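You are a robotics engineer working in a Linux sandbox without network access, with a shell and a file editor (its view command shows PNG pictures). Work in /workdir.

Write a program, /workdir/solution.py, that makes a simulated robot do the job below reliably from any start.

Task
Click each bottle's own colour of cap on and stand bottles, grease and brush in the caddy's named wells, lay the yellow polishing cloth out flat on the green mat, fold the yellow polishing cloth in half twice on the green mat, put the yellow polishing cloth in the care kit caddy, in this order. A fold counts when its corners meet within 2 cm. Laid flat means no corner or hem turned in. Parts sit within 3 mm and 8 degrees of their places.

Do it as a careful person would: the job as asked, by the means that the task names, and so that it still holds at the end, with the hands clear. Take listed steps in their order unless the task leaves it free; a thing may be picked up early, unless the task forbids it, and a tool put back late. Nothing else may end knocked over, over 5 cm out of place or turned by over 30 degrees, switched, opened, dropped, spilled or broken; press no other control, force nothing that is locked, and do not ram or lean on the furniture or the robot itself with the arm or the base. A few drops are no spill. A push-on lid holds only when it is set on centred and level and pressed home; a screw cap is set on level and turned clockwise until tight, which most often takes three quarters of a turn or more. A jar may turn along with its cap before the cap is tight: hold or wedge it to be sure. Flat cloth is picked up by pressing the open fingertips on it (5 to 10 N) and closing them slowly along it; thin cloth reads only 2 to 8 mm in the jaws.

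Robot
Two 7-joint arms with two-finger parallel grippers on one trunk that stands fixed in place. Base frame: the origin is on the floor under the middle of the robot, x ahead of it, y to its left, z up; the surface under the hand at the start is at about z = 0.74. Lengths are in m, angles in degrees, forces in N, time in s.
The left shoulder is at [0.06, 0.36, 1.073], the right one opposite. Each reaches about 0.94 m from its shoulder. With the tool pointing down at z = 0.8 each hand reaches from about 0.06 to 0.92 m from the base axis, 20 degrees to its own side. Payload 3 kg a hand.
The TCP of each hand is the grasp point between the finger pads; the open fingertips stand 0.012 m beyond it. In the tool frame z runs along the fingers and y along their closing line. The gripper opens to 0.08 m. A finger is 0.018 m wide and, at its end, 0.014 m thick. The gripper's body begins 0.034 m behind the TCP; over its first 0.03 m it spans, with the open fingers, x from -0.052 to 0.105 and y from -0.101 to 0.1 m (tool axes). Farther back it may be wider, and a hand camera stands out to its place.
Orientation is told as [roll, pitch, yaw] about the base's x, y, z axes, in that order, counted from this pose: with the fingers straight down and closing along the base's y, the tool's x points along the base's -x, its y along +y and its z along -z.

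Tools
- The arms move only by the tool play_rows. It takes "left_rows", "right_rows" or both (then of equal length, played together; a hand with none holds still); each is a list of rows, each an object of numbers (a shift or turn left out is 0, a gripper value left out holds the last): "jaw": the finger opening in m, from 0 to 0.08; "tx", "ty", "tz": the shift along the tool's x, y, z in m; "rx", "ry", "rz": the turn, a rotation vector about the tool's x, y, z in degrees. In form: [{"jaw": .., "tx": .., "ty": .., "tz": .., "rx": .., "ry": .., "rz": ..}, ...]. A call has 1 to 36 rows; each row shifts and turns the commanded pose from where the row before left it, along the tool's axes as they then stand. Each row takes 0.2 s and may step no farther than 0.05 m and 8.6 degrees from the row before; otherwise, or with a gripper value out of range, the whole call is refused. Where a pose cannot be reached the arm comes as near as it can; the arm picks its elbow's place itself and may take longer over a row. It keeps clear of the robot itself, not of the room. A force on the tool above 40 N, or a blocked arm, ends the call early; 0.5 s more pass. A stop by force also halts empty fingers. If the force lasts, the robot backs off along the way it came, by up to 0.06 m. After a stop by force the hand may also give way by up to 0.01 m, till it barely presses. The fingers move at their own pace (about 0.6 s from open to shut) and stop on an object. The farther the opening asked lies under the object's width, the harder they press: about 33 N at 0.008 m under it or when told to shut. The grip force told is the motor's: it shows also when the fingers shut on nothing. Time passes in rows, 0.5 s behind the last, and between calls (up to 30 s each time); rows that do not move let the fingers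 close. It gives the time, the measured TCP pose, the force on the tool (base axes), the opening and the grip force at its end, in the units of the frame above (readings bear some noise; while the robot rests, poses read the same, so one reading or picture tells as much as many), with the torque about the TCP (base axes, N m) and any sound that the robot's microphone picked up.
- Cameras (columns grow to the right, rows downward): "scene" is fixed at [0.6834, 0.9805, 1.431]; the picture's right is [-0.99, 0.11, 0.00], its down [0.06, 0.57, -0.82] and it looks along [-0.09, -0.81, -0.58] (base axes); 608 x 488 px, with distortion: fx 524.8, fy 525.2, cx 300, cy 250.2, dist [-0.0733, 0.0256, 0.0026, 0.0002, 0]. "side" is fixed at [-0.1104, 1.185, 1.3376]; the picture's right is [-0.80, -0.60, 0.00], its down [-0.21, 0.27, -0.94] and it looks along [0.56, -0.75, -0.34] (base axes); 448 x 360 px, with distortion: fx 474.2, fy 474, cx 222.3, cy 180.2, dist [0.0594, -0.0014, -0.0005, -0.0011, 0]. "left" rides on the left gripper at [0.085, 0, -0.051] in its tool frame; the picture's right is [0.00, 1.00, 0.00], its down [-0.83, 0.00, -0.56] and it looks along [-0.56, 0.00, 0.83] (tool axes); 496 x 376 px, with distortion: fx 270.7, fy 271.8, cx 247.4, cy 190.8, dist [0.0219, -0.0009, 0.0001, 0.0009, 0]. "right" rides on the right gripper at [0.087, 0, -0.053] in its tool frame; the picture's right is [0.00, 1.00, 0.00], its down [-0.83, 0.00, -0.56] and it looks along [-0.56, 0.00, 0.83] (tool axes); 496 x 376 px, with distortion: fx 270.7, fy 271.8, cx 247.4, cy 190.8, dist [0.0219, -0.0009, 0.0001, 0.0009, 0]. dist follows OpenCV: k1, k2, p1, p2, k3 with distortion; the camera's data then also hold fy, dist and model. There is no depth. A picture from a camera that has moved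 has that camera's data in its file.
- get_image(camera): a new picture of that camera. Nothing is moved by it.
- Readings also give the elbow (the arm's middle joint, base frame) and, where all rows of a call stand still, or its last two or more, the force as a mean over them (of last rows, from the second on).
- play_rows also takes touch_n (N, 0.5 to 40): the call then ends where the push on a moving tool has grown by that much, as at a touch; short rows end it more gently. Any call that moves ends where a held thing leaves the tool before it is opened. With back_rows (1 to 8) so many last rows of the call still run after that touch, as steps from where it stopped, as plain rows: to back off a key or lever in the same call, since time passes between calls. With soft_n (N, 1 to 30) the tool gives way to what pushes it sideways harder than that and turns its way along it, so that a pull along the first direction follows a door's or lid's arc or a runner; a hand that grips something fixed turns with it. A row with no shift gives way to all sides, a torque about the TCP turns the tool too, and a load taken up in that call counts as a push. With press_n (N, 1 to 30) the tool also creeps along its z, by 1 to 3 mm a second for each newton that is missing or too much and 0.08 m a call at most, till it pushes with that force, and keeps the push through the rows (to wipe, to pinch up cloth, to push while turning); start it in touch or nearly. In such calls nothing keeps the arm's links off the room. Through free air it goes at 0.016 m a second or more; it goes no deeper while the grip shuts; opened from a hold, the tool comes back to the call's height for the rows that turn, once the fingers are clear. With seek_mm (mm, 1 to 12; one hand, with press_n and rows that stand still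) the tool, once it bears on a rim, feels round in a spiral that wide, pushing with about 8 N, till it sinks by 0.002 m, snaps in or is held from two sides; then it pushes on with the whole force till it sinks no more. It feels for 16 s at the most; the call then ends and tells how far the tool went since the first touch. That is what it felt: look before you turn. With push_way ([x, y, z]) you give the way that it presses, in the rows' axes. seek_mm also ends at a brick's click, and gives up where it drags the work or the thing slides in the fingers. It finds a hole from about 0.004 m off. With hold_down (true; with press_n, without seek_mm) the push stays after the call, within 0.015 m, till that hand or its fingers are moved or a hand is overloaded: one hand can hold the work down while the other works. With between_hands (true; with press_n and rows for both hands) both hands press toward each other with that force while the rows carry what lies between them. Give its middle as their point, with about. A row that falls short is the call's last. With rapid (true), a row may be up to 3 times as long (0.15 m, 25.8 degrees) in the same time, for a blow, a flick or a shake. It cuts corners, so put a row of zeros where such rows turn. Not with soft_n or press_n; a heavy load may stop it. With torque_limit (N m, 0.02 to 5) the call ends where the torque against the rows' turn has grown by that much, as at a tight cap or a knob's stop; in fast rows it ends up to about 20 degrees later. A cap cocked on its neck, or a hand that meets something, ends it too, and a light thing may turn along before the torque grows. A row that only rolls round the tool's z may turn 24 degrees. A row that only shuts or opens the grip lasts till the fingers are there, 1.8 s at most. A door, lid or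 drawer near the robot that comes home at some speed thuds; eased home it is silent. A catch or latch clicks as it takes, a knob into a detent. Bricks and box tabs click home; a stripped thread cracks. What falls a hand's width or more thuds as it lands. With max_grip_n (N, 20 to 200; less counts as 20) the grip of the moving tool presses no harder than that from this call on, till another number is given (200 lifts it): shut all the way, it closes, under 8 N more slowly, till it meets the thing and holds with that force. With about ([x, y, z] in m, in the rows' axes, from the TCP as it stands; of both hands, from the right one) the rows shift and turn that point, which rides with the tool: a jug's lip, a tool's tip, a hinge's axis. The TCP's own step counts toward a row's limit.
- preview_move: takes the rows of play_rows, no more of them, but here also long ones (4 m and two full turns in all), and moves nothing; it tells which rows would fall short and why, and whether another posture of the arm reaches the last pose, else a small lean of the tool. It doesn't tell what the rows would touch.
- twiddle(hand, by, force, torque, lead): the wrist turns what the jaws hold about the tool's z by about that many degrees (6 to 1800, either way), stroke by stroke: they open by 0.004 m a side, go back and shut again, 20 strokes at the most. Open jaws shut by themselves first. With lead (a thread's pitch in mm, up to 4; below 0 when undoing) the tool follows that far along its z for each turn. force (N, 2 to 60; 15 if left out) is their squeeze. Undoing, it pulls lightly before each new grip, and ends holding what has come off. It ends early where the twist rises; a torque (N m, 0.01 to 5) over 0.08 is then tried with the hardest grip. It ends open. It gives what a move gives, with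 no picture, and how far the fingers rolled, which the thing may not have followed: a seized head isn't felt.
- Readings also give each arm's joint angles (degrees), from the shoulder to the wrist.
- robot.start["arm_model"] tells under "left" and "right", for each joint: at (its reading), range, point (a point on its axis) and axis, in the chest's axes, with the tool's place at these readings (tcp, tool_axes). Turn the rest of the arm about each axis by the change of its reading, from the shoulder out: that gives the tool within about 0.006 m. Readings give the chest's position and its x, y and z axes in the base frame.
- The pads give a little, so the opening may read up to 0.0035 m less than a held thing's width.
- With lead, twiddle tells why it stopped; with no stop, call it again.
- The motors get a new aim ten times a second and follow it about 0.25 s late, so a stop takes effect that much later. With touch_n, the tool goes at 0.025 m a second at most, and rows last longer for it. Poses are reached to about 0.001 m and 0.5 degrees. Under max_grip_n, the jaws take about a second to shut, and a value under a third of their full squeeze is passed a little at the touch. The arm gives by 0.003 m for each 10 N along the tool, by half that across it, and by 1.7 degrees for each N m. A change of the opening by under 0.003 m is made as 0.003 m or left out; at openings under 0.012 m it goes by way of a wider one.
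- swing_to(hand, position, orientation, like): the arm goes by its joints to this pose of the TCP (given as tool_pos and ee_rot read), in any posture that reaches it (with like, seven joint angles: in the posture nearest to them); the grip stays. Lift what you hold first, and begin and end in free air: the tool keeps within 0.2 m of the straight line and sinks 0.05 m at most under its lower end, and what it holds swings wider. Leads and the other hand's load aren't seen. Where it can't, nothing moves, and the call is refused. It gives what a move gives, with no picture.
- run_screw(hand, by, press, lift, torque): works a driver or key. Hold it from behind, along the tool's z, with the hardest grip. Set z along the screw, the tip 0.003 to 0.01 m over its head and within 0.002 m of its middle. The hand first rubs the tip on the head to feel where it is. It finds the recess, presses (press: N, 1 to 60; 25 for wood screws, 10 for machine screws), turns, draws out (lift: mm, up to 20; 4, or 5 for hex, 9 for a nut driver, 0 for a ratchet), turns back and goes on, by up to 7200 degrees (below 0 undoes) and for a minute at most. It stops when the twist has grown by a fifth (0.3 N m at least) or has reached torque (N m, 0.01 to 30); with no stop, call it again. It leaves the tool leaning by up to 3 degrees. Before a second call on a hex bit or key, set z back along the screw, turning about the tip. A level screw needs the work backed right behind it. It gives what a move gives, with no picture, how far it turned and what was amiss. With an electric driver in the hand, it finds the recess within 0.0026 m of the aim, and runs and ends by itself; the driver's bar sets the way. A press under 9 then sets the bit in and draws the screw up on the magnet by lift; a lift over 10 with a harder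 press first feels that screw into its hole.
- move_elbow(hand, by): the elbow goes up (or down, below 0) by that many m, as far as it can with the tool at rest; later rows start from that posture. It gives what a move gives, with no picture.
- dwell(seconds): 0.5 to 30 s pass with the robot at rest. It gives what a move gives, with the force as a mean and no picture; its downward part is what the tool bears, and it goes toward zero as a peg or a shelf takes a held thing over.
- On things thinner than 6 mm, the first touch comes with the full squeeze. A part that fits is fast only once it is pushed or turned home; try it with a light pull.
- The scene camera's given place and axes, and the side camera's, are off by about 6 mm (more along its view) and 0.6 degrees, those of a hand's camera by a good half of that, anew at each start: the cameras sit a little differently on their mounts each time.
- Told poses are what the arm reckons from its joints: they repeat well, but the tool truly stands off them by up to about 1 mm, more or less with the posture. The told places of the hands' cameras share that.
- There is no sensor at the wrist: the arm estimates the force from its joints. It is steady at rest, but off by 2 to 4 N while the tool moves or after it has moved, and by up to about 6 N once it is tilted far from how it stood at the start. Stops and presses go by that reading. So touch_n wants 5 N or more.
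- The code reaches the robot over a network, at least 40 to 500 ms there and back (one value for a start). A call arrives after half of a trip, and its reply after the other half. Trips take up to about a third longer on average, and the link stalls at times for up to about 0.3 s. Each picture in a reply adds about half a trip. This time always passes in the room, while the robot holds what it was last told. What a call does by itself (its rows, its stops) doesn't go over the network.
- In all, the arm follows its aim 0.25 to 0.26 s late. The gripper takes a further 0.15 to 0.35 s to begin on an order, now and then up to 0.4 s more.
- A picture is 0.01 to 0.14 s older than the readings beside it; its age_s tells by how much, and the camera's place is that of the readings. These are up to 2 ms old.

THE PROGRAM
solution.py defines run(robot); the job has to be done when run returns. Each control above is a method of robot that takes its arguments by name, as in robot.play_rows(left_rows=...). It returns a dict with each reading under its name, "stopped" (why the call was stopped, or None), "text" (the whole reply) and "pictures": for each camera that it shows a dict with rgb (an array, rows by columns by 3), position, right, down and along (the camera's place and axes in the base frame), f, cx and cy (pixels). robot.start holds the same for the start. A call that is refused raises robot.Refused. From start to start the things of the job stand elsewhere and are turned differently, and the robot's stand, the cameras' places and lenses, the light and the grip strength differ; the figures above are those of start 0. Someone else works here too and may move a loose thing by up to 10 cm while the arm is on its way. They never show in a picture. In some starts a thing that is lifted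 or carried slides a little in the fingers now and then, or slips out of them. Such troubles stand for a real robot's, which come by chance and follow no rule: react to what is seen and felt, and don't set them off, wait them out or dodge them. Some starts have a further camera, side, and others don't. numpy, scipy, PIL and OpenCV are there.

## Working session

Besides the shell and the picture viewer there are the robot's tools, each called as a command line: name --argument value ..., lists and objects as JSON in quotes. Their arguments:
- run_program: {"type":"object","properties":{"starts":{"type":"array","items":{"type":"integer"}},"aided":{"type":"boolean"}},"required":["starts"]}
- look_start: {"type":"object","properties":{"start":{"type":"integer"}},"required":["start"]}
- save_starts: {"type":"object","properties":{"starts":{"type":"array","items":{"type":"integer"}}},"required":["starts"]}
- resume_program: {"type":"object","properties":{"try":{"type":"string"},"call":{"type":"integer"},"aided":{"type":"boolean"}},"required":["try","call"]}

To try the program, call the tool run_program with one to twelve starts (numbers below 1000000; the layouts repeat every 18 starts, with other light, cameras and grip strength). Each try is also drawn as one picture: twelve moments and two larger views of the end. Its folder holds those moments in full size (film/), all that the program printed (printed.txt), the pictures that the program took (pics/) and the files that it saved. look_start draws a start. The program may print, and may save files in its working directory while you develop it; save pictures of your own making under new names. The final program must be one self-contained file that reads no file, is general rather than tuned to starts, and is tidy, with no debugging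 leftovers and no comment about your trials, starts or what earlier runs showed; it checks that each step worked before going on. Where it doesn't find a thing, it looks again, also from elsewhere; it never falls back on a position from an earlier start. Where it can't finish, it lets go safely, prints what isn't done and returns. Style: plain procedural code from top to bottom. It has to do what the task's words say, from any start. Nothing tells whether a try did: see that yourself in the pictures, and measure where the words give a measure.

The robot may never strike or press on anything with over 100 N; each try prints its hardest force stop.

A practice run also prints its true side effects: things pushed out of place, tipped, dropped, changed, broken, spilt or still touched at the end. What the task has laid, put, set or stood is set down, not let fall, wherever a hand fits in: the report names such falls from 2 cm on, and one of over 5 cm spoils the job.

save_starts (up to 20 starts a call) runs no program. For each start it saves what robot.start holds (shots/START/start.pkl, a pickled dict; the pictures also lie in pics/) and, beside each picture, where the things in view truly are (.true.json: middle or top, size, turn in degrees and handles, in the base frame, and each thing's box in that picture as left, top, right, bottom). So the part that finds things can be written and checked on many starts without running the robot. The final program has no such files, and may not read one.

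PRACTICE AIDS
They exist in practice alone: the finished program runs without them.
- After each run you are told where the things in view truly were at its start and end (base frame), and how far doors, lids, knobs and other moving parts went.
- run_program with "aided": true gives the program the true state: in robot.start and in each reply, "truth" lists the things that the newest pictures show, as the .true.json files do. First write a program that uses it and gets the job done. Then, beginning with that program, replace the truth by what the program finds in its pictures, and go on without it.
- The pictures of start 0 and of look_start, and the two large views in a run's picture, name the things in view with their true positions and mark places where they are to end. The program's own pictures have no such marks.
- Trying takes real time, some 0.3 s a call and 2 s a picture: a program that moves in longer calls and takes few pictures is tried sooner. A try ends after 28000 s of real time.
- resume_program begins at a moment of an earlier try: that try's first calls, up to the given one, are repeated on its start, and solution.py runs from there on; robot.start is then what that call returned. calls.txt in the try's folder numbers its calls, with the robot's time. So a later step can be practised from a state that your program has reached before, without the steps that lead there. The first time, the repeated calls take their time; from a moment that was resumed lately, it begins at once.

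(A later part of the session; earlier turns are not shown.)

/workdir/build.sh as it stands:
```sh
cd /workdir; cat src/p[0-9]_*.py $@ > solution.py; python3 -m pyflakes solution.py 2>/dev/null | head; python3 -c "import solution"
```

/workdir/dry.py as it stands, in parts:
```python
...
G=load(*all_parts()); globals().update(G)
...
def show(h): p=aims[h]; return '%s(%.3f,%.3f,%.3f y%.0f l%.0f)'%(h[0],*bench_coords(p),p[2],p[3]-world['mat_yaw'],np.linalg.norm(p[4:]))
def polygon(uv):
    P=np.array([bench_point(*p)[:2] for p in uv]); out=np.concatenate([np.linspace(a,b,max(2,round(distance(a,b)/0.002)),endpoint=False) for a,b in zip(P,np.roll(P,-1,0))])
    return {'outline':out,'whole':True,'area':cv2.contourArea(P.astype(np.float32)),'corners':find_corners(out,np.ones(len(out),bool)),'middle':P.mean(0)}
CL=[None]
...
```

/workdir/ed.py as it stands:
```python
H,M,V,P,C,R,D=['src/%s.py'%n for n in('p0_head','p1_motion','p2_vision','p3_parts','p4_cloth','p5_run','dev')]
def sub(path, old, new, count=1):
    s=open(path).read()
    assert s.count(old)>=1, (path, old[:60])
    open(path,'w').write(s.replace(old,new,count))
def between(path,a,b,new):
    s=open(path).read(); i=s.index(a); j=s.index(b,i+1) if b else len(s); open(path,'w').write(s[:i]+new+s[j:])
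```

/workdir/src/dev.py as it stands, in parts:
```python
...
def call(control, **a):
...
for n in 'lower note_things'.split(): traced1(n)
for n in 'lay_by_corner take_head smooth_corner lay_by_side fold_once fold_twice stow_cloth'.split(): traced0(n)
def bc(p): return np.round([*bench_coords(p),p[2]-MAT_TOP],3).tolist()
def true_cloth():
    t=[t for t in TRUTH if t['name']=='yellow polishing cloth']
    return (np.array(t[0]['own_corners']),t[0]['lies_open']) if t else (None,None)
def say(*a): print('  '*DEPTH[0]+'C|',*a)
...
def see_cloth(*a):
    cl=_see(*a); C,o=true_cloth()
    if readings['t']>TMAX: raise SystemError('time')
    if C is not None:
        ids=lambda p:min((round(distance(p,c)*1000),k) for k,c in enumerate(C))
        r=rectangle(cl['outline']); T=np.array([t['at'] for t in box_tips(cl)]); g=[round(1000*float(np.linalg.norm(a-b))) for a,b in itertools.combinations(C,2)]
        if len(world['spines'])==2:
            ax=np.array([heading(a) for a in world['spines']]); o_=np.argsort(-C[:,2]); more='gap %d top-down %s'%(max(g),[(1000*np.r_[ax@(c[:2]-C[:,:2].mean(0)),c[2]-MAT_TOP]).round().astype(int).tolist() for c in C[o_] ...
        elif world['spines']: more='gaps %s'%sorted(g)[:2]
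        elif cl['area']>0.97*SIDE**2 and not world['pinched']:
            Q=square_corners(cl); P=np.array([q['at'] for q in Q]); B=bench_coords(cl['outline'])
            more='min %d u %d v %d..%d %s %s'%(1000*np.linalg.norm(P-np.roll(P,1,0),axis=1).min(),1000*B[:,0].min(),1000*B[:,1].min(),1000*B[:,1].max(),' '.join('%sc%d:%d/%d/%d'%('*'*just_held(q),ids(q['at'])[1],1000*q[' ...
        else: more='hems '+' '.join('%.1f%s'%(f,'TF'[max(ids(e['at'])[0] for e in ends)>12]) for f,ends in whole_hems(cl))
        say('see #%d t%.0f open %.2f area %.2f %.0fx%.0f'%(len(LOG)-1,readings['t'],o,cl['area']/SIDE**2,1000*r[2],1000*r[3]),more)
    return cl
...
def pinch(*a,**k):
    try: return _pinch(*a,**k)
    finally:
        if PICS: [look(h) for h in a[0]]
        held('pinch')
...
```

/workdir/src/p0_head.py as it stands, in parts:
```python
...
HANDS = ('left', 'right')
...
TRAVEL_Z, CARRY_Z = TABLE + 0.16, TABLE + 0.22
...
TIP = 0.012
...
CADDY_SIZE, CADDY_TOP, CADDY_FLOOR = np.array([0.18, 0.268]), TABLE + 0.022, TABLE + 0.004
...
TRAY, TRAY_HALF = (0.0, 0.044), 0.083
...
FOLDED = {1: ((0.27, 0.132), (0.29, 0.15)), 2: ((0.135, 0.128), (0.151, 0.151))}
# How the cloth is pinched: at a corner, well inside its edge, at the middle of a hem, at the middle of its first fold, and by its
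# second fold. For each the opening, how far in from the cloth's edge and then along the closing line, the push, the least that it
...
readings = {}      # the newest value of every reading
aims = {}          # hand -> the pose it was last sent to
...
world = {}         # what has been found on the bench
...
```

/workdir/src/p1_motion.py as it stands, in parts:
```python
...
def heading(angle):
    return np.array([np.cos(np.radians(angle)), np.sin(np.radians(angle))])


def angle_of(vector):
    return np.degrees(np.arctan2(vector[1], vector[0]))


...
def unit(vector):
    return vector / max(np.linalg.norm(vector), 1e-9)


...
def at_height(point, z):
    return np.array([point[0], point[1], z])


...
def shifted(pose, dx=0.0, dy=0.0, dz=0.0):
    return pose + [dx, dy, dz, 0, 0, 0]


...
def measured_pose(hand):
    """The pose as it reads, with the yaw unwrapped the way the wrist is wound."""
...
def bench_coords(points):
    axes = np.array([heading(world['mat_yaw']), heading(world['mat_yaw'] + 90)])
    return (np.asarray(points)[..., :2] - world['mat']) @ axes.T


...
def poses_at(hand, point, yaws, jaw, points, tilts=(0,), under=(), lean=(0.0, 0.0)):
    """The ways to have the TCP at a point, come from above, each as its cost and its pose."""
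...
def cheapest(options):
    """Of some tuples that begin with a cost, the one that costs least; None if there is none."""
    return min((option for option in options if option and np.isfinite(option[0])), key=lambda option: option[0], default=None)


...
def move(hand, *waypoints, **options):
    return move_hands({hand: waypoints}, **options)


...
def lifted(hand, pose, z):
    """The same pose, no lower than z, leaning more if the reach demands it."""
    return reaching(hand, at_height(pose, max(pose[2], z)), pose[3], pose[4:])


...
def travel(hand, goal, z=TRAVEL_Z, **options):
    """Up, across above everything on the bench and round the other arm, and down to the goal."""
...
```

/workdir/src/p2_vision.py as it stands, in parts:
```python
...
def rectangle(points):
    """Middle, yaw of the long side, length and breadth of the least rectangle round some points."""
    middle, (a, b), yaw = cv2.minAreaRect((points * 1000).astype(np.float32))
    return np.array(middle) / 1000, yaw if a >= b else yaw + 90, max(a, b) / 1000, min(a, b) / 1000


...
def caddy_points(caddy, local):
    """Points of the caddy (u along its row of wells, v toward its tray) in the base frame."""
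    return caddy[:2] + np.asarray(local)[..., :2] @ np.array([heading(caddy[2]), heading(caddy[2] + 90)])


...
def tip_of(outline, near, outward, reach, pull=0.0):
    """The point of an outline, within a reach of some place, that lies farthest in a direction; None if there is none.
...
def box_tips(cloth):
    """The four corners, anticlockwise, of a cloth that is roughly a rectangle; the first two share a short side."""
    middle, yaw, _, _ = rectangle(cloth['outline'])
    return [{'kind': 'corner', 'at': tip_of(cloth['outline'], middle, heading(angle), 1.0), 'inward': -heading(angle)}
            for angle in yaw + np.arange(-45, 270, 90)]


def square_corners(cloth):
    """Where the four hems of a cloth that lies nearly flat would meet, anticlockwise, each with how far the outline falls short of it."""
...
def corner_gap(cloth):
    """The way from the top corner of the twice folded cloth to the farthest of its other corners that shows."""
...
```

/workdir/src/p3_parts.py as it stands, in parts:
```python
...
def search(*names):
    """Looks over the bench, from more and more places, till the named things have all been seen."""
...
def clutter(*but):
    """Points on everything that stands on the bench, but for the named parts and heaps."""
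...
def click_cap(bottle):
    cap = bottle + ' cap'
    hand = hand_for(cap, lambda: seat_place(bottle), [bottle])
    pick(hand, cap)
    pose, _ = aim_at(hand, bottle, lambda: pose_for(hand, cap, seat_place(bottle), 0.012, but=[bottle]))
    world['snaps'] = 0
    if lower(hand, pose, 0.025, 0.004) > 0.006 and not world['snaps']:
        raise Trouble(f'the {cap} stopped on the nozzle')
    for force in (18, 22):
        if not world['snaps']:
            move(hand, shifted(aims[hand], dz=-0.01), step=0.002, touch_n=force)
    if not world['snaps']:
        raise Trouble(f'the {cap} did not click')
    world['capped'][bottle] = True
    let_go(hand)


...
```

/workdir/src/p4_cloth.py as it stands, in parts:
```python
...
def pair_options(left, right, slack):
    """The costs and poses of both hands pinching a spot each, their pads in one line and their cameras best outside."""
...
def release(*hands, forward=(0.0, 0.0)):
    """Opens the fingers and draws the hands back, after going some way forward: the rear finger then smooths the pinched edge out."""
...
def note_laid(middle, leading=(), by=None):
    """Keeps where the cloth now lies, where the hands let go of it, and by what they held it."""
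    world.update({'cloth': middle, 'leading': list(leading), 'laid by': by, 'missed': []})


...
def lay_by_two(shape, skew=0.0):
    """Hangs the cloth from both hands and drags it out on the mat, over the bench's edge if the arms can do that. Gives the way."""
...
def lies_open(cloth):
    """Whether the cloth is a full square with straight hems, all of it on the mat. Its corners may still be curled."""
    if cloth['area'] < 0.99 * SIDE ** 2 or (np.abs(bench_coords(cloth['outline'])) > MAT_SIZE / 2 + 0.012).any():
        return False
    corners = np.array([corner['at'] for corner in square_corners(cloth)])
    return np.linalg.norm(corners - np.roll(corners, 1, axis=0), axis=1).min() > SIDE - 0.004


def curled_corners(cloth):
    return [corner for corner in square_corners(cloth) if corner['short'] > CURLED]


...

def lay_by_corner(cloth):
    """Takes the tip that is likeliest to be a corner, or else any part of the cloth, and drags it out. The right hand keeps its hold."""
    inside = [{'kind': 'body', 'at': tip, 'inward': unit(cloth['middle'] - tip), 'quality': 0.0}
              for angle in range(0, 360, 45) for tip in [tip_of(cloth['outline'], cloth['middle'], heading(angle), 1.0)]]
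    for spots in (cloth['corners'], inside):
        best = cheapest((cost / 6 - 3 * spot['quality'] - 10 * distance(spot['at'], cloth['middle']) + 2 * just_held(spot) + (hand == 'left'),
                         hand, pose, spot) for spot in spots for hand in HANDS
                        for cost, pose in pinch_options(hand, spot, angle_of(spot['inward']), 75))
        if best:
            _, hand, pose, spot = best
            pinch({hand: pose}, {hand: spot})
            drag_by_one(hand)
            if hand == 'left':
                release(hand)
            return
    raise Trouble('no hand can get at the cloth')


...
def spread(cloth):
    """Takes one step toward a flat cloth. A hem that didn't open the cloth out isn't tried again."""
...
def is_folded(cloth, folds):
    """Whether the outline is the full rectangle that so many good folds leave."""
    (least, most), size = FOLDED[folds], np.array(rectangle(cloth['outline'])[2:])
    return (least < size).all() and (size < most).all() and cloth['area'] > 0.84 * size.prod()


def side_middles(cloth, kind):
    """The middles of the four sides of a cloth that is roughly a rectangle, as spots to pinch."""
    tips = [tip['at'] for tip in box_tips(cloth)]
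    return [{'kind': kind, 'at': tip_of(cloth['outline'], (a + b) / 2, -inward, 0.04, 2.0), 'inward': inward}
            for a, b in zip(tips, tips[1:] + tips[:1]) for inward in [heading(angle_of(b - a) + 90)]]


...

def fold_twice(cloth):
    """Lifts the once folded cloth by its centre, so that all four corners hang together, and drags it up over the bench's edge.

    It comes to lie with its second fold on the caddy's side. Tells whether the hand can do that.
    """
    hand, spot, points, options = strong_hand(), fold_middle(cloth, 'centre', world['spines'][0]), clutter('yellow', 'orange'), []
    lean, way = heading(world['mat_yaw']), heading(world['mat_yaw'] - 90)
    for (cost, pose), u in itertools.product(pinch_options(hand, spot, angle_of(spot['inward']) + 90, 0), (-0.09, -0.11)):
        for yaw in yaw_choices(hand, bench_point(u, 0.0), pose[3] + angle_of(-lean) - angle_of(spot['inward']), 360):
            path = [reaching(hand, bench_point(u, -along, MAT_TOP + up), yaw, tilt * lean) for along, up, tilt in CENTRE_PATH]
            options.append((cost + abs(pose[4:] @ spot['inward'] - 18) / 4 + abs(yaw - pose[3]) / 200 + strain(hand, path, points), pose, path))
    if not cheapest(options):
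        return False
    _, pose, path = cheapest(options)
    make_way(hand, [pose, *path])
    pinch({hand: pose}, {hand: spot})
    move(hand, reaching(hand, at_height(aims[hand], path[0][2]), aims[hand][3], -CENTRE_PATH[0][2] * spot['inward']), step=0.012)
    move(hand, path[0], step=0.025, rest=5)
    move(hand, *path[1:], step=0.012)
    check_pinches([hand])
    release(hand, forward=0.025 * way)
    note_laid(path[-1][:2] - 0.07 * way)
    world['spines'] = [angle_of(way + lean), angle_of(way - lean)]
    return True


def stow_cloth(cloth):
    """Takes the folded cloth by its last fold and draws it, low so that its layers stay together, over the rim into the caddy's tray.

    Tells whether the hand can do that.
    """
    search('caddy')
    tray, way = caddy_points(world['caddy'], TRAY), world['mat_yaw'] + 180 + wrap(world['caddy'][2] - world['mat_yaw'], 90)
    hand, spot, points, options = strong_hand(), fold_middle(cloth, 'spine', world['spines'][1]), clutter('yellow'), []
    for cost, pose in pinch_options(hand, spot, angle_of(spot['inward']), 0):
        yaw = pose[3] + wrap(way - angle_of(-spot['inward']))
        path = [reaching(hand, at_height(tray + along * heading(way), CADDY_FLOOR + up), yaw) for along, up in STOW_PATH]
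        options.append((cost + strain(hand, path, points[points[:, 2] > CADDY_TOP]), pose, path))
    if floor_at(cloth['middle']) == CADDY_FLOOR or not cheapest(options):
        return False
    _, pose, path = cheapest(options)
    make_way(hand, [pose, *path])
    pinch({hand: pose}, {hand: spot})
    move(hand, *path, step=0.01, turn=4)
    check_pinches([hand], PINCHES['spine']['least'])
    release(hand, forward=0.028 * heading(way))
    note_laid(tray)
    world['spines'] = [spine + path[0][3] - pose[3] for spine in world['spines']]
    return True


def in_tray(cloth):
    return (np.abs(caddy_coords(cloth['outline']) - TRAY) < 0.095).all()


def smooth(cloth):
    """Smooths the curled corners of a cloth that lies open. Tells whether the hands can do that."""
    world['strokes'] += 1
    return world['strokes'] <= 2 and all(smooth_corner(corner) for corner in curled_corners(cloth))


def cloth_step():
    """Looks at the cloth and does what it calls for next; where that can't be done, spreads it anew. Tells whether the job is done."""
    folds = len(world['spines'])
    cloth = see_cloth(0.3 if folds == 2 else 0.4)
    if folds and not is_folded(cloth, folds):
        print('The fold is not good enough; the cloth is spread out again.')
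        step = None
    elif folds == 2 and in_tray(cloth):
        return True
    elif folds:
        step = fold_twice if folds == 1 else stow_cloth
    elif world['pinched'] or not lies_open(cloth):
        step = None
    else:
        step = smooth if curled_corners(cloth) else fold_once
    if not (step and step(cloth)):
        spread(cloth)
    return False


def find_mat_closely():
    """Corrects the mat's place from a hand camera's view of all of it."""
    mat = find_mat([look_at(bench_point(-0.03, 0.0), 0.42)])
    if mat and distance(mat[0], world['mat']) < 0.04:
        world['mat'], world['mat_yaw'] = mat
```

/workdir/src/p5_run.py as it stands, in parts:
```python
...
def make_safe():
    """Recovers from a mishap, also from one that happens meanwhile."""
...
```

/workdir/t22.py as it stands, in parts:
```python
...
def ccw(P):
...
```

```bash
cd /workdir; python3 - <<'E'
from ed import *
sub(P,"""    for force in (18, 22):
        if not world['snaps']:
            move(hand, shifted(aims[hand], dz=-0.01), step=0.002, touch_n=force)
""","""    if not world['snaps']:
        move(hand, shifted(pose, dz=-0.01), step=0.002, touch_n=20)
""")
between(C,"def side_middles","def fold_twice",'''def side_middle(cloth, kind, a, b, aside=0.0):
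    """The spot on the outline halfway from one corner to the next, anticlockwise, or some way beyond."""
    inward = heading(angle_of(b - a) + 90)
    return {'kind': kind, 'at': tip_of(cloth['outline'], (a + b) / 2 + aside * unit(b - a), -inward, 0.04, 2.0), 'inward': inward}


def fold_middle(cloth, kind, spine):
    """The middle of the fold that faces some way."""
    tips = [tip['at'] for tip in box_tips(cloth)]
    return min((side_middle(cloth, kind, tips[k - 1], tips[k]) for k in range(4)), key=lambda spot: spot['inward'] @ heading(spine))


def fold_once(cloth):
    """Lifts the cloth by its middle line, so that both halves hang together, and lays it down. Tells whether the hands can do that."""
    corners = [corner['at'] for corner in square_corners(cloth)]
    pairs = [{'left': side_middle(cloth, 'hem', corners[k - 1], corners[k], OVERLAP),
              'right': side_middle(cloth, 'hem', corners[k - 3], corners[k - 2], -OVERLAP)} for k in range(4)]
    best = cheapest((cost, poses, spots) for spots in pairs for cost, poses in pair_options(spots['left'], spots['right'], 0))
    if best:
        pinch(*best[1:])
        world['spines'] = [lay_by_two('halved')]
    return bool(best)


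''')
sub(C,"""    release(hand, forward=0.028 * heading(way))
    note_laid(tray)
    world['spines'] = [spine + path[0][3] - pose[3] for spine in world['spines']]
    return True
""","""    move(hand, path[-1], jaw=0.03, rest=3)
    release(hand)
    note_laid(tray)
    world['spines'], world['strokes'] = [spine + path[0][3] - pose[3] for spine in world['spines']], 0
    return True


def even_layers(cloth):
    """Strokes the stowed cloth's top layer lightly toward the corners that stick out under it. Tells whether a hand can do that."""
    world['strokes'] += 1
    gap, middle = corner_gap(cloth), rectangle(cloth['outline'])[0]
    start, yaws = at_height(middle, CADDY_FLOOR + TIP + 0.015), world['caddy'][2] + np.arange(0, 360, 90)
    best = cheapest((cost, hand, pose) for hand in HANDS for cost, pose in poses_at(hand, start, yaws, 0.04, clutter('yellow'), range(-18, 19, 6)))
    if not best or world['strokes'] > 4:
        return False
    _, hand, pose = best
    travel(hand, shifted(pose, dz=0.02), jaw=0.04)
    move(hand, pose, step=0.01)
    move(hand, shifted(pose, dz=-0.015), step=0.002, touch_n=5)
    end = shifted(aims[hand], *min(np.linalg.norm(gap) - 0.002, 0.02) * unit(gap))
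    move(hand, end, shifted(end, dz=0.01), step=0.005)
    move(hand, lifted(hand, end, TRAVEL_Z))
    return True
""")
between(C,"def cloth_step","def find_mat_closely",'''def next_step(cloth):
    """What the cloth calls for as it lies; None if it is folded and stowed."""
    folds = len(world['spines'])
    if not folds:
        return spread if world['pinched'] or not lies_open(cloth) else smooth if curled_corners(cloth) else fold_once
    gap = np.linalg.norm(corner_gap(cloth)) if folds == 2 else 0.0
    if folds == 2 and in_tray(cloth):
        return None if is_folded(cloth, 2) and gap < min(0.7 + 0.1 * world['strokes'], 1) * CORNER_GAP else even_layers
    if is_folded(cloth, folds) and gap < CORNER_GAP:
        return fold_twice if folds == 1 else stow_cloth
    print('The fold is not good enough; the cloth is spread out again.')
    return spread


def cloth_step():
    """Looks at the cloth and does what it calls for; where that can't be done, spreads it anew. Tells whether the job is done."""
    cloth = see_cloth(0.25 if len(world['spines']) == 2 else 0.4)
    step = next_step(cloth)
    if step and not step(cloth):
        spread(cloth)
    return step is None


''')
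sub(C,"""        lay_by_corner(cloth)


# ---------------------------------------------------------------- folding""","""        lay_by_corner(cloth)
    return True


# ---------------------------------------------------------------- folding""")
sub(H,"# How the cloth is pinched:","""# How far apart the corners that show may lie, and how far off the middle the first fold is made, as its upper half comes out longer.
CORNER_GAP, OVERLAP = 0.0165, 0.002
# How the cloth is pinched:""")
sub(D,"more='gap %d top-down %s'%(max(g),","more='gap %d est %s top-down %s'%(max(g),(1000*np.r_[np.linalg.norm(corner_gap(cl)),ax@corner_gap(cl)]).round().astype(int).tolist(),")
sub(D,"fold_once fold_twice stow_cloth'","fold_once fold_twice stow_cloth even_layers'")
E
cat t22.py | head -60; cat t49.py
```

```text
from dry import *
import sys
def sw(s): return 'base %s way %.0f line %.0f span %.3f L%s R%s'%(bench_coords(s['base']).round(3),s['way']-world['mat_yaw'],s['line']-world['mat_yaw'],s['span'],s['left'],s['right'])
_ps=G['plan_sweep']; LAST=[None]
def ps(*a,**k):
    t=time.time(); r=_ps(*a,**k)
    if r is None: print('     no plan'); return r
    LAST[0]=r; print('     plan',sw(r),'gap %.3f'%min(arms_gap(station(r,*p)) for p in a[1]),'lean',[round(max(np.linalg.norm(station(r,*p)[h][4:]) for p in a[1])) for h in HANDS],'%.1fs'%(time.time()-t)); return r
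G['plan_sweep']=ps
_p=G['pinch']
def pn(*a): _p(*a); print('     pinch',[show(h) for h in a[0]])
G['pinch']=pn
def rect(s,a,b,w):
    P=[bench_coords(s['base']+x*heading(s['way'])+y*heading(s['way']+90)) for x,y in((a,-w),(b,-w),(b,w),(a,w))]; world['cloth']=bench_point(*np.mean(P,0))[:2]; return polygon(P)
def ccw(P):
    P=np.array(P); return P if cv2.contourArea(P.astype(np.float32),True)>0 else P[::-1]
_rel=G['release']; HELD={}
def rel(*h,**k): HELD.update({x:bench_coords(aims[x]) for x in h}); _rel(*h,**k)
G['release']=rel
for n in sys.argv[1]:
    setup(STANDS[n]); arm(); print('==',n); t0=time.time()
    try:
        world['cloth']=bench_point(-0.42,-0.3)[:2]
        CL[0]=polygon([(-0.424,-0.441),(-0.36,-0.36),(-0.369,-0.22),(-0.414,-0.199),(-0.479,-0.278)])
        cloth_step(); print('  laid',show('left'),show('right'),list(world['pinched']))
        a=bench_coords(aims['right']); d=unit(bench_coords(world['cloth'])-a); e=np.array([-d[1],d[0]])
        CL[0]=polygon(ccw([a,a+0.26*d-0.105*e,a+0.365*d,a+0.26*d+0.105*e])); cloth_step(); print('  side',show('left'),show('right'),list(world['pinched']))
        a,b=HELD['right'],HELD['left']; w=-heading(LAST[0]['way']-world['mat_yaw']); x=unit(b-a); sg=np.sign(x[0]*w[1]-x[1]*w[0]); x=heading(angle_of(x)-20*sg); y=heading(angle_of(x)+90*sg)
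        CL[0]=polygon(ccw([a,a+0.272*x+0.1*y,a+0.272*(x+y),a+0.272*y])); cloth_step(); print('  hem',world['laid by'])
        CL[0]=rect(LAST[0],-0.137,0.137,0.137); print('  relay',lay_by_hem(see_cloth()))
        CL[0]=rect(LAST[0],-0.137,0.137,0.137); [smooth_corner(c) for c in square_corners(CL[0])]; print('  fold1',lies_open(CL[0]),len(curled_corners(CL[0]))); cloth_step()
        x=(np.mean([bench_point(*p)[:2] for p in HELD.values()],0)-LAST[0]['base'])@heading(LAST[0]['way'])
        CL[0]=rect(LAST[0],x-0.125,x+0.018,0.14); print('  fold2'); cloth_step(); print('    ',show(strong_hand()))
        a=HELD[strong_hand()]+[0,-0.03]; CL[0]=polygon(ccw([a,a+[0.103,0.103],a+[0,0.206],a+[-0.103,0.103]])); print('  stow',np.round(np.array(world['spines'])-world['mat_yaw'])); cloth_step(); print('    ',show(strong_hand()))
        CL[0]=polygon(ccw([bench_coords(caddy_points(world['caddy'],np.array(TRAY)+0.078*np.array(q))) for q in((1,1),(1,-1),(-1,-1),(-1,1))])); print('  out of tray'); cloth_step(); print('    ',show('left'),show('right'),world['pinched'])
        if not world['pinched']:
            a=bench_coords(world['leading'][0])+[0,-0.01]; CL[0]=polygon(ccw([a,a+[0.1,0.25],a+[0,0.33],a+[-0.1,0.25]])); cloth_step(); print('   head',show('right'),world['pinched'])
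    except Trouble as e: print('  TROUBLE',e)
    print('  time',round(time.time()-t0,1))
# compact cloth history: t49.py RUN
import re,glob,sys
for f in sorted(glob.glob(f'runs/{sys.argv[1]}_start*/out.txt'),key=lambda f:int(re.search(r'start(\d+)',f)[1])):
    if len(sys.argv)>2 and re.search(r'start(\d+)',f)[1] not in sys.argv[2:]: continue
    o=[]
    for l in open(f):
        l=l.strip()
        m=re.match(r'C\| see #(\d+) t(\d+) open (\S+) area (\S+) (\S+) (.*)',l)
        if m:
            r=m[6]; x=''
            if r.startswith('gap '): x=f'{m[5]} g{r.split()[1]}'
            elif r.startswith('gaps'): x=f'{m[5]} g'+','.join(re.findall(r'\d+',r))
            else: x='%d'%(100*float(m[3]))+('O' if 'OPEN' in r else '')
            if not o: x='t'+m[2]+' '+x
            o.append(f'[{x}]' if len(x)>3 else x)
        elif l.startswith('C| hem P'): o.append('H'+l[8]+l[11])
        elif l.startswith('C| pinch'):
            w=re.findall(r'([lr]) w(\S+)',l); o.append('('+' '.join(a+b for a,b in w)+')') if len(sys.argv)>2 or any(float(b)<1.7 or float(b)>6 for a,b in w) or o[-1] in('F2','ST') else 0
        elif l.startswith('C| '):
            k={'lay_by_corner':'K','take_head':'T','lay_by_side':'S','smooth_corner':'m','fold_once':'F1','fold_twice':'F2','stow_cloth':'ST','AGAIN':'AGAIN'}.get(l[3:])
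            if l.startswith('C| DONE'): k='**'+l[3:]
            if k: o.append(k)
        elif l.startswith(('A step','While','Gave','END','Traceback','Could')):
            t=l.split(': ',1)[-1]; o.append('!'+('slip' if 'left the tool' in l else 'miss' if 'get hold' in l else 'lost' if 'not hold' in l else t[:45]))
        elif l.startswith('The fold'): o.append('X')
    print(re.search(r'start(\d+)',f)[1]+':',' '.join(o))  File "<stdin>", line 45
    """Strokes the stowed cloth's top layer lightly toward the corners that stick out under it. Tells whether a hand can do that."""
                               ^
SyntaxError: unterminated string literal (detected at line 45)
```

```bash
cd /workdir; cat > /tmp/e1.py <<'E'
from ed import *
sub(P,"""    for force in (18, 22):
        if not world['snaps']:
            move(hand, shifted(aims[hand], dz=-0.01), step=0.002, touch_n=force)
""","""    if not world['snaps']:
        move(hand, shifted(pose, dz=-0.01), step=0.002, touch_n=20)
""")
between(C,"def side_middles","def fold_twice",'''def side_middle(cloth, kind, a, b, aside=0.0):
    """The spot on the outline halfway from one corner to the next, anticlockwise, or some way beyond."""
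    inward = heading(angle_of(b - a) + 90)
    return {'kind': kind, 'at': tip_of(cloth['outline'], (a + b) / 2 + aside * unit(b - a), -inward, 0.04, 2.0), 'inward': inward}


def fold_middle(cloth, kind, spine):
    """The middle of the fold that faces some way."""
    tips = [tip['at'] for tip in box_tips(cloth)]
    return min((side_middle(cloth, kind, tips[k - 1], tips[k]) for k in range(4)), key=lambda spot: spot['inward'] @ heading(spine))


def fold_once(cloth):
    """Lifts the cloth by its middle line, so that both halves hang together, and lays it down. Tells whether the hands can do that."""
    corners = [corner['at'] for corner in square_corners(cloth)]
    pairs = [{'left': side_middle(cloth, 'hem', corners[k - 1], corners[k], OVERLAP),
              'right': side_middle(cloth, 'hem', corners[k - 3], corners[k - 2], -OVERLAP)} for k in range(4)]
    best = cheapest((cost, poses, spots) for spots in pairs for cost, poses in pair_options(spots['left'], spots['right'], 0))
    if best:
        pinch(*best[1:])
        world['spines'] = [lay_by_two('halved')]
    return bool(best)


''')
sub(C,"""    release(hand, forward=0.028 * heading(way))
    note_laid(tray)
    world['spines'] = [spine + path[0][3] - pose[3] for spine in world['spines']]
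    return True
""",'''    move(hand, path[-1], jaw=0.03, rest=3)
    release(hand)
    note_laid(tray)
    world['spines'], world['strokes'] = [spine + path[0][3] - pose[3] for spine in world['spines']], 0
    return True


def even_layers(cloth):
    """Strokes the stowed cloth's top layer lightly toward the corners that stick out under it. Tells whether a hand can do that."""
    world['strokes'] += 1
    gap, middle = corner_gap(cloth), rectangle(cloth['outline'])[0]
    start, yaws = at_height(middle, CADDY_FLOOR + TIP + 0.015), world['caddy'][2] + np.arange(0, 360, 90)
    best = cheapest((cost, hand, pose) for hand in HANDS for cost, pose in poses_at(hand, start, yaws, 0.04, clutter('yellow'), range(-18, 19, 6)))
    if not best or world['strokes'] > 4:
        return False
    _, hand, pose = best
    travel(hand, shifted(pose, dz=0.02), jaw=0.04)
    move(hand, pose, step=0.01)
    move(hand, shifted(pose, dz=-0.015), step=0.002, touch_n=5)
    end = shifted(aims[hand], *min(np.linalg.norm(gap) - 0.002, 0.02) * unit(gap))
    move(hand, end, shifted(end, dz=0.01), step=0.005)
    move(hand, lifted(hand, end, TRAVEL_Z))
    return True
''')
between(C,"def cloth_step","def find_mat_closely",'''def next_step(cloth):
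    """What the cloth calls for as it lies; None if it is folded and stowed."""
    folds = len(world['spines'])
    if not folds:
        return spread if world['pinched'] or not lies_open(cloth) else smooth if curled_corners(cloth) else fold_once
    gap = np.linalg.norm(corner_gap(cloth)) if folds == 2 else 0.0
    if folds == 2 and in_tray(cloth):
        return None if is_folded(cloth, 2) and gap < min(0.7 + 0.1 * world['strokes'], 1) * CORNER_GAP else even_layers
    if is_folded(cloth, folds) and gap < CORNER_GAP:
        return fold_twice if folds == 1 else stow_cloth
    print('The fold is not good enough; the cloth is spread out again.')
    return spread


def cloth_step():
    """Looks at the cloth and does what it calls for; where that can't be done, spreads it anew. Tells whether the job is done."""
    cloth = see_cloth(0.25 if len(world['spines']) == 2 else 0.4)
    step = next_step(cloth)
    if step and not step(cloth):
        spread(cloth)
    return step is None


''')
sub(C,"""        lay_by_corner(cloth)


# ---------------------------------------------------------------- folding""","""        lay_by_corner(cloth)
    return True


# ---------------------------------------------------------------- folding""")
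sub(H,"# How the cloth is pinched:","""# How far apart the corners that show may lie, and how far off the middle the first fold is made, as its upper half comes out longer.
CORNER_GAP, OVERLAP = 0.0165, 0.002
# How the cloth is pinched:""")
sub(D,"more='gap %d top-down %s'%(max(g),","more='gap %d est %s top-down %s'%(max(g),(1000*np.r_[np.linalg.norm(corner_gap(cl)),ax@corner_gap(cl)]).round().astype(int).tolist(),")
sub(D,"fold_once fold_twice stow_cloth'","fold_once fold_twice stow_cloth even_layers'")
sub('t49.py',"x=f'{m[5]} g{r.split()[1]}'","x=f'{m[5]} g{r.split()[1]}'+('e'+re.search(r'est .(\\d+)',r)[1] if 'est' in r else '')")
sub('t49.py',"'AGAIN':'AGAIN'}","'AGAIN':'AGAIN','even_layers':'EV'}")
E
PYTHONPATH=. python3 /tmp/e1.py; cat dry.py; cat src/exp8.py
```

```text
# kinematic dry run
from off import *
G=load(*all_parts()); globals().update(G)
def setup(s):
    st=pickle.load(open(f'shots/{s}/start.pkl','rb')); readings.update(st); world.clear(); T=start_truth(s)+start_truth(s+18)
    world.update(shoulders={hand: np.array(st['arm_model'][hand]['point'][0]) for hand in HANDS},parts={}, held={}, pinched=set(), leading=[], spines=[], **{'laid by':None,'strokes':0,'missed':[]}, capped={'oil':1,'wash':1}, stowed=set(WELLS))
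    G['measured_pose']=measured_pose; G['measured']=measured; G['width']=width; aims.update({hand: measured_pose(hand) for hand in HANDS}); mounts.clear(); G['hiding']=hiding
    class R: start=st
    G['robot']=R; find_bench()
    for c in('left','right'): note_heaps(prepared(st['pictures'][c],c))
    t=[t for t in T if t['name']=='care kit caddy' and 'centre' in t][0]; world['caddy']=np.r_[t['centre'][:2],t['yaw']+180]
    t=[t for t in T if t['name']=='green mat'][0]; world['mat']=np.array(t['top'][:2]); world['mat_yaw']=t['yaw']-90
    for n in WELLS: world['parts'][n]=well_place(n)
    world['heaps']['yellow'][:]=0
    G.update(measured=lambda h:(aims[h][:3],tool_axes(aims[h])),width=lambda h:0.0035,hiding=lambda v,*a:v); return T
STRETCH=[0.24]; VERB=[0]
def fake_move(paths,step=0.04,turn=7.0,jaw=None,rest=0,**o):
    import traceback
    pts=clutter('yellow','orange'); now=dict(aims); worst=[1,1,0]
    if o.get('touch_n')==5 and len(world['pinched'])==2 and len(paths)==1:
        h=list(paths)[0]; g=paths[h][-1]; p=aims[OTHER[h]][:2]+STRETCH[0]*unit((g-aims[OTHER[h]])[:2]); paths={h:[make_pose(at_height(p,g[2]),g[3],g[4:])]}
    elif o.get('touch_n')==5:
        paths={h:[make_pose(at_height(p[-1],max(p[-1][2],0.756)),p[-1][3],p[-1][4:])] for h,p in paths.items()}
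    for wp in zip(*paths.values()):
        for f in np.linspace(0,1,8)[1:]:
            P=dict(now); P.update({h:now[h]+f*(g-now[h]) for h,g in zip(paths,wp)})
            worst[0]=min(worst[0],arms_gap(P))
            for h in paths:
                worst[1]=min(worst[1],room_gap(P[h],0.03,pts),1 if wrist_clears(h,P[h],pts) else -1)
                worst[2]=max(worst[2],np.linalg.norm(wrist_of(h,P[h][:3],tool_axes(P[h]))-shoulder(h))-REACH)
        now.update(zip(paths,wp))
    aims.update(now); who=[f.name for f in traceback.extract_stack()[-5:-1] if f.name not in('move','<module>')]
    if worst[0]<0.012 or worst[1]<0.002 or worst[2]>0.006 or VERB[0]: print('    ',who[-2:],list(paths),'arms %.3f room %.3f over %.3f'%tuple(worst), *( [show(h) for h in paths] ))
    return 'touch_n' in o
def show(h): p=aims[h]; return '%s(%.3f,%.3f,%.3f y%.0f l%.0f)'%(h[0],*bench_coords(p),p[2],p[3]-world['mat_yaw'],np.linalg.norm(p[4:]))
def polygon(uv):
    P=np.array([bench_point(*p)[:2] for p in uv]); out=np.concatenate([np.linspace(a,b,max(2,round(distance(a,b)/0.002)),endpoint=False) for a,b in zip(P,np.roll(P,-1,0))])
    return {'outline':out,'whole':True,'area':cv2.contourArea(P.astype(np.float32)),'corners':find_corners(out,np.ones(len(out),bool)),'middle':P.mean(0)}
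CL=[None]
G.update(move_hands=fake_move,set_jaws=lambda *a,**k:None,width=lambda h:0.002,raise_elbow=lambda h:None,look=lambda h:{'at':aims[h][:3]},spot_again=lambda v,c,e:c['at'],find_cloth=lambda v:CL[0],note_heaps=lambda v:None,hiding=lambda v,*a:v,
         miss=lambda h,p:np.abs(aims[h]-p).max(),measured=lambda h:(aims[h][:3],tool_axes(aims[h])))
STANDS={'A':4,'B':1,'C':7,'D':8,'E':13}

def fake_call(control,**a):
    if a.get('press_n'):
        for h in HANDS:
            if h+'_rows' in a: aims[h]=shifted(aims[h],*0.01*tool_axes(aims[h])[:,2])
    return {'stopped':None}
_mp=G['measured_pose']
def arm(): G.update(call=fake_call,measured_pose=lambda h:aims[h],search=lambda *a:None)

TMAX=1100; RNG=[None]; VAR={}
FOLDED[2]=((0.135,0.128),(0.16,0.16))
def pick_var(n):
    if RNG[0] is None: RNG[0]=np.random.default_rng(int(1e6*abs(world['mat'][0]+world['mat'][1])))
    return int(RNG[0].integers(n))
_lbh=lay_by_hem
def lay_by_hem(cloth):
    VAR['P']=pick_var(3); VAR['R']=pick_var(2)
    keep=dict(PINCHES['corner']); PINCHES['corner'].update([{'jaw':0.04,'depth':0.0,'sweep':False},{},{'jaw':0.021,'depth':0.0095,'sweep':False}][VAR['P']])
    try: return _lbh(cloth)
    finally: PINCHES['corner'].update(keep); VAR.clear()
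_p2=pinch
def pinch(*a):
    if VAR: say('hem P%d R%d'%(VAR['P'],VAR['R']))
    return _p2(*a)
_rel=release
def release(*hands,forward=(0.0,0.0)):
    if not VAR.get('R') or not np.any(forward): return _rel(*hands,forward=forward)
    move_hands({h:[skimming(aims[h],SKIM)] for h in hands},step=0.005); return _rel(*hands,forward=0.033*unit(np.array(forward)))
_cs=cloth_step
def cloth_step():
    done=_cs()
    if done: say('DONE t%.0f'%readings['t'])
    if done and readings['t']<800: say('AGAIN'); world['spines']=[]; return False
    return done
TMAX=1000
def drops():
    make_safe()
    for name in ('brush','grease',BOTTLES[pick_var(2)]):
        try:
            world['stowed'].discard(name); hand=min(HANDS,key=lambda h:(pose_for(h,name,world['parts'][name],0.016) or [99])[0]); pick(hand,name)
            spot=bench_point(RNG[0].uniform(-0.36,-0.12),RNG[0].uniform(-0.15,0.06))
            hover(hand,reaching(hand,at_height(spot,CARRY_Z),aims[hand][3])); set_jaws([hand],0.07); del world['held'][hand]; call('dwell',seconds=2.0)
            look(hand); look_at(spot,0.3); t=[t for t in TRUTH if name in t['name'].lower() and 'cap' not in t['name']]
            print('DROP',name,'#%d'%(len(LOG)-1),bench_coords(spot).round(3),t)
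        except Trouble as e: print('drop failed',e); make_safe()
_pc=pack_cloth
def pack_cloth():
    try: _pc()
    except (SystemError,Trouble) as e: print('END',e)
    drops()
```

```bash
cd /workdir; cat >> dry.py <<'E'
_as=G['arm_spheres']; G['arm_spheres']=lambda h,p:_as(h,p+1e-7)
GAP=[0.01]; G['corner_gap']=lambda c:np.array([GAP[0],0.0])
G['raise_elbow']=lambda *a:None
E
python3 - <<'E'
from ed import *
sub('dry.py',"'missed':[]}","'missed':[],'snaps':0}")
sub('t22.py',"""        CL[0]=polygon(ccw([bench_coords(caddy_points(world['caddy'],np.array(TRAY)+0.078*np.array(q))) for q in((1,1),(1,-1),(-1,-1),(-1,1))])); print('  out of tray');""",
"""        CL[0]=polygon(ccw([bench_coords(caddy_points(world['caddy'],np.array(TRAY)+0.078*np.array(q))) for q in((1,1),(1,-1),(-1,-1),(-1,1))])); print('  even'); cloth_step(); print('    ',show('left'),show('right'),world['strokes']); world['strokes']=4; print('  out of tray');""")
E
python3 t22.py ABCDE 2>&1 | grep -v "plan base\|pinch \[" | cut -c1-200
cat > src/exp10.py <<'E'


TMAX=900
def press_corner():
    cloth=see_cloth(0.25); way=unit(heading(world['spines'][0])+heading(world['spines'][1]))
    tip=tip_of(cloth['outline'],cloth['middle'],-way,1.0); C,_=true_cloth()
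    if C[:,2].max()<CADDY_FLOOR+0.012: return
    at=tip+0.016*way
    best=cheapest((c,h,p) for h in HANDS for c,p in poses_at(h,at_height(at,CADDY_FLOOR+TIP+0.03),world['caddy'][2]+np.arange(0,360,45),0.0,clutter('yellow')))
    if not best: return
    _,h,p=best; say('PRESS'); travel(h,shifted(p,dz=0.02),jaw=0.0); move(h,p,step=0.01); move(h,shifted(p,dz=-0.032),step=0.003,touch_n=10); say('z %.1f'%(1000*(aims[h][2]-TIP-CADDY_FLOOR)))
    call('play_rows',**{h+'_rows':[{}]*12},press_n=10); aims[h]=measured_pose(h); move(h,lifted(h,aims[h],TRAVEL_Z),step=0.02); see_cloth(0.25)
_cs=cloth_step
def cloth_step():
    done=_cs()
    if done: say('DONE t%.0f'%readings['t'])
    if done and readings['t']<850: press_corner()
    if done and readings['t']<620: say('AGAIN'); world['spines']=[]; return False
    return done
_pc=pack_cloth
def pack_cloth():
    try: _pc()
    except SystemError as e: print('END',e); make_safe()
E
bash build.sh src/dev.py src/exp10.py
```

```text
== A
  laid l(0.010,0.674,1.100 y15 l0) r(-0.215,-0.140,0.770 y15 l1) ['right']
  side l(0.053,-0.094,0.900 y-170 l25) r(-0.212,-0.159,0.900 y10 l5) []
  hem hem
  relay True
  fold1 True 0
  fold2
     l(-0.111,-0.065,0.900 y0 l25)
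  stow [ -45. -135.]
     l(-0.443,0.052,0.900 y-90 l0)
  even
     l(-0.412,0.046,0.900 y-90 l0) r(-0.792,-0.293,1.100 y-60 l0) 1
  out of tray
     l(0.010,0.674,1.100 y15 l0) r(-0.215,-0.140,0.770 y15 l1) {'right'}
  time 7.8
== B
  laid l(0.010,0.574,1.100 y15 l0) r(-0.200,-0.140,0.770 y15 l1) ['right']
  side l(0.067,-0.111,0.900 y-170 l6) r(-0.208,-0.160,0.900 y10 l0) []
  hem hem
  relay True
  fold1 True 0
  fold2
     l(-0.111,-0.065,0.900 y0 l25)
  stow [ -45. -135.]
     l(-0.443,0.052,0.900 y-90 l0)
  even
     l(-0.412,0.046,0.900 y-90 l0) r(-0.549,-0.314,1.100 y-30 l0) 1
  out of tray
     l(0.010,0.574,1.100 y15 l0) r(-0.200,-0.140,0.770 y15 l1) {'right'}
  time 8.0
== C
  laid l(-0.089,0.695,1.100 y30 l0) r(-0.250,-0.140,0.770 y180 l1) ['right']
  side l(0.058,-0.108,0.900 y-170 l8) r(-0.222,-0.159,0.900 y190 l16) []
  hem hem
  relay True
  fold1 True 0
  fold2
     l(-0.111,-0.065,0.900 y0 l25)
  stow [ -45. -135.]
     l(-0.443,0.052,0.900 y-90 l0)
  even
     l(-0.412,0.046,0.900 y-90 l0) r(-0.763,-0.333,1.100 y-45 l0) 1
  out of tray
     l(-0.089,0.695,1.100 y30 l0) r(-0.250,-0.140,0.770 y180 l1) {'right'}
  time 8.2
== D
  laid l(0.010,0.624,1.100 y15 l0) r(-0.205,-0.140,0.770 y15 l1) ['right']
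  side l(0.061,-0.104,0.900 y-170 l10) r(-0.210,-0.160,0.900 y10 l2) []
  hem hem
     ['lay_by_two', 'follow'] ['left', 'right'] arms 0.012 room 0.060 over 0.000 l(0.047,0.220,1.032 y-180 l18) r(-0.208,0.220,1.032 y0 l10)
  relay True
  fold1 True 0
  fold2
     l(-0.111,-0.065,0.900 y0 l25)
  stow [ -45. -135.]
     l(-0.444,0.051,0.900 y-90 l0)
  even
     l(-0.413,0.045,0.900 y-90 l0) r(-0.549,-0.265,1.100 y-30 l0) 1
  out of tray
     l(0.010,0.624,1.100 y15 l0) r(-0.205,-0.140,0.770 y15 l1) {'right'}
  time 8.5
== E
  laid l(-0.343,0.640,1.100 y15 l0) r(-0.160,-0.140,0.770 y15 l0) ['right']
     no plan
  side l(0.022,0.153,0.900 y-90 l25) r(0.061,-0.131,0.900 y-90 l0) []
  hem corner
     no plan
  relay True
  fold1 True 0
     no plan
  fold2
     r(-0.111,-0.065,0.900 y0 l25)
  stow [ -45. -135.]
     r(-0.443,0.051,0.900 y90 l0)
  even
     l(-0.410,0.051,0.900 y-90 l0) r(-0.227,-0.308,1.100 y-15 l0) 1
  out of tray
     l(-0.410,0.542,1.100 y0 l0) r(-0.160,-0.140,0.770 y15 l0) {'right'}
  time 11.3
```

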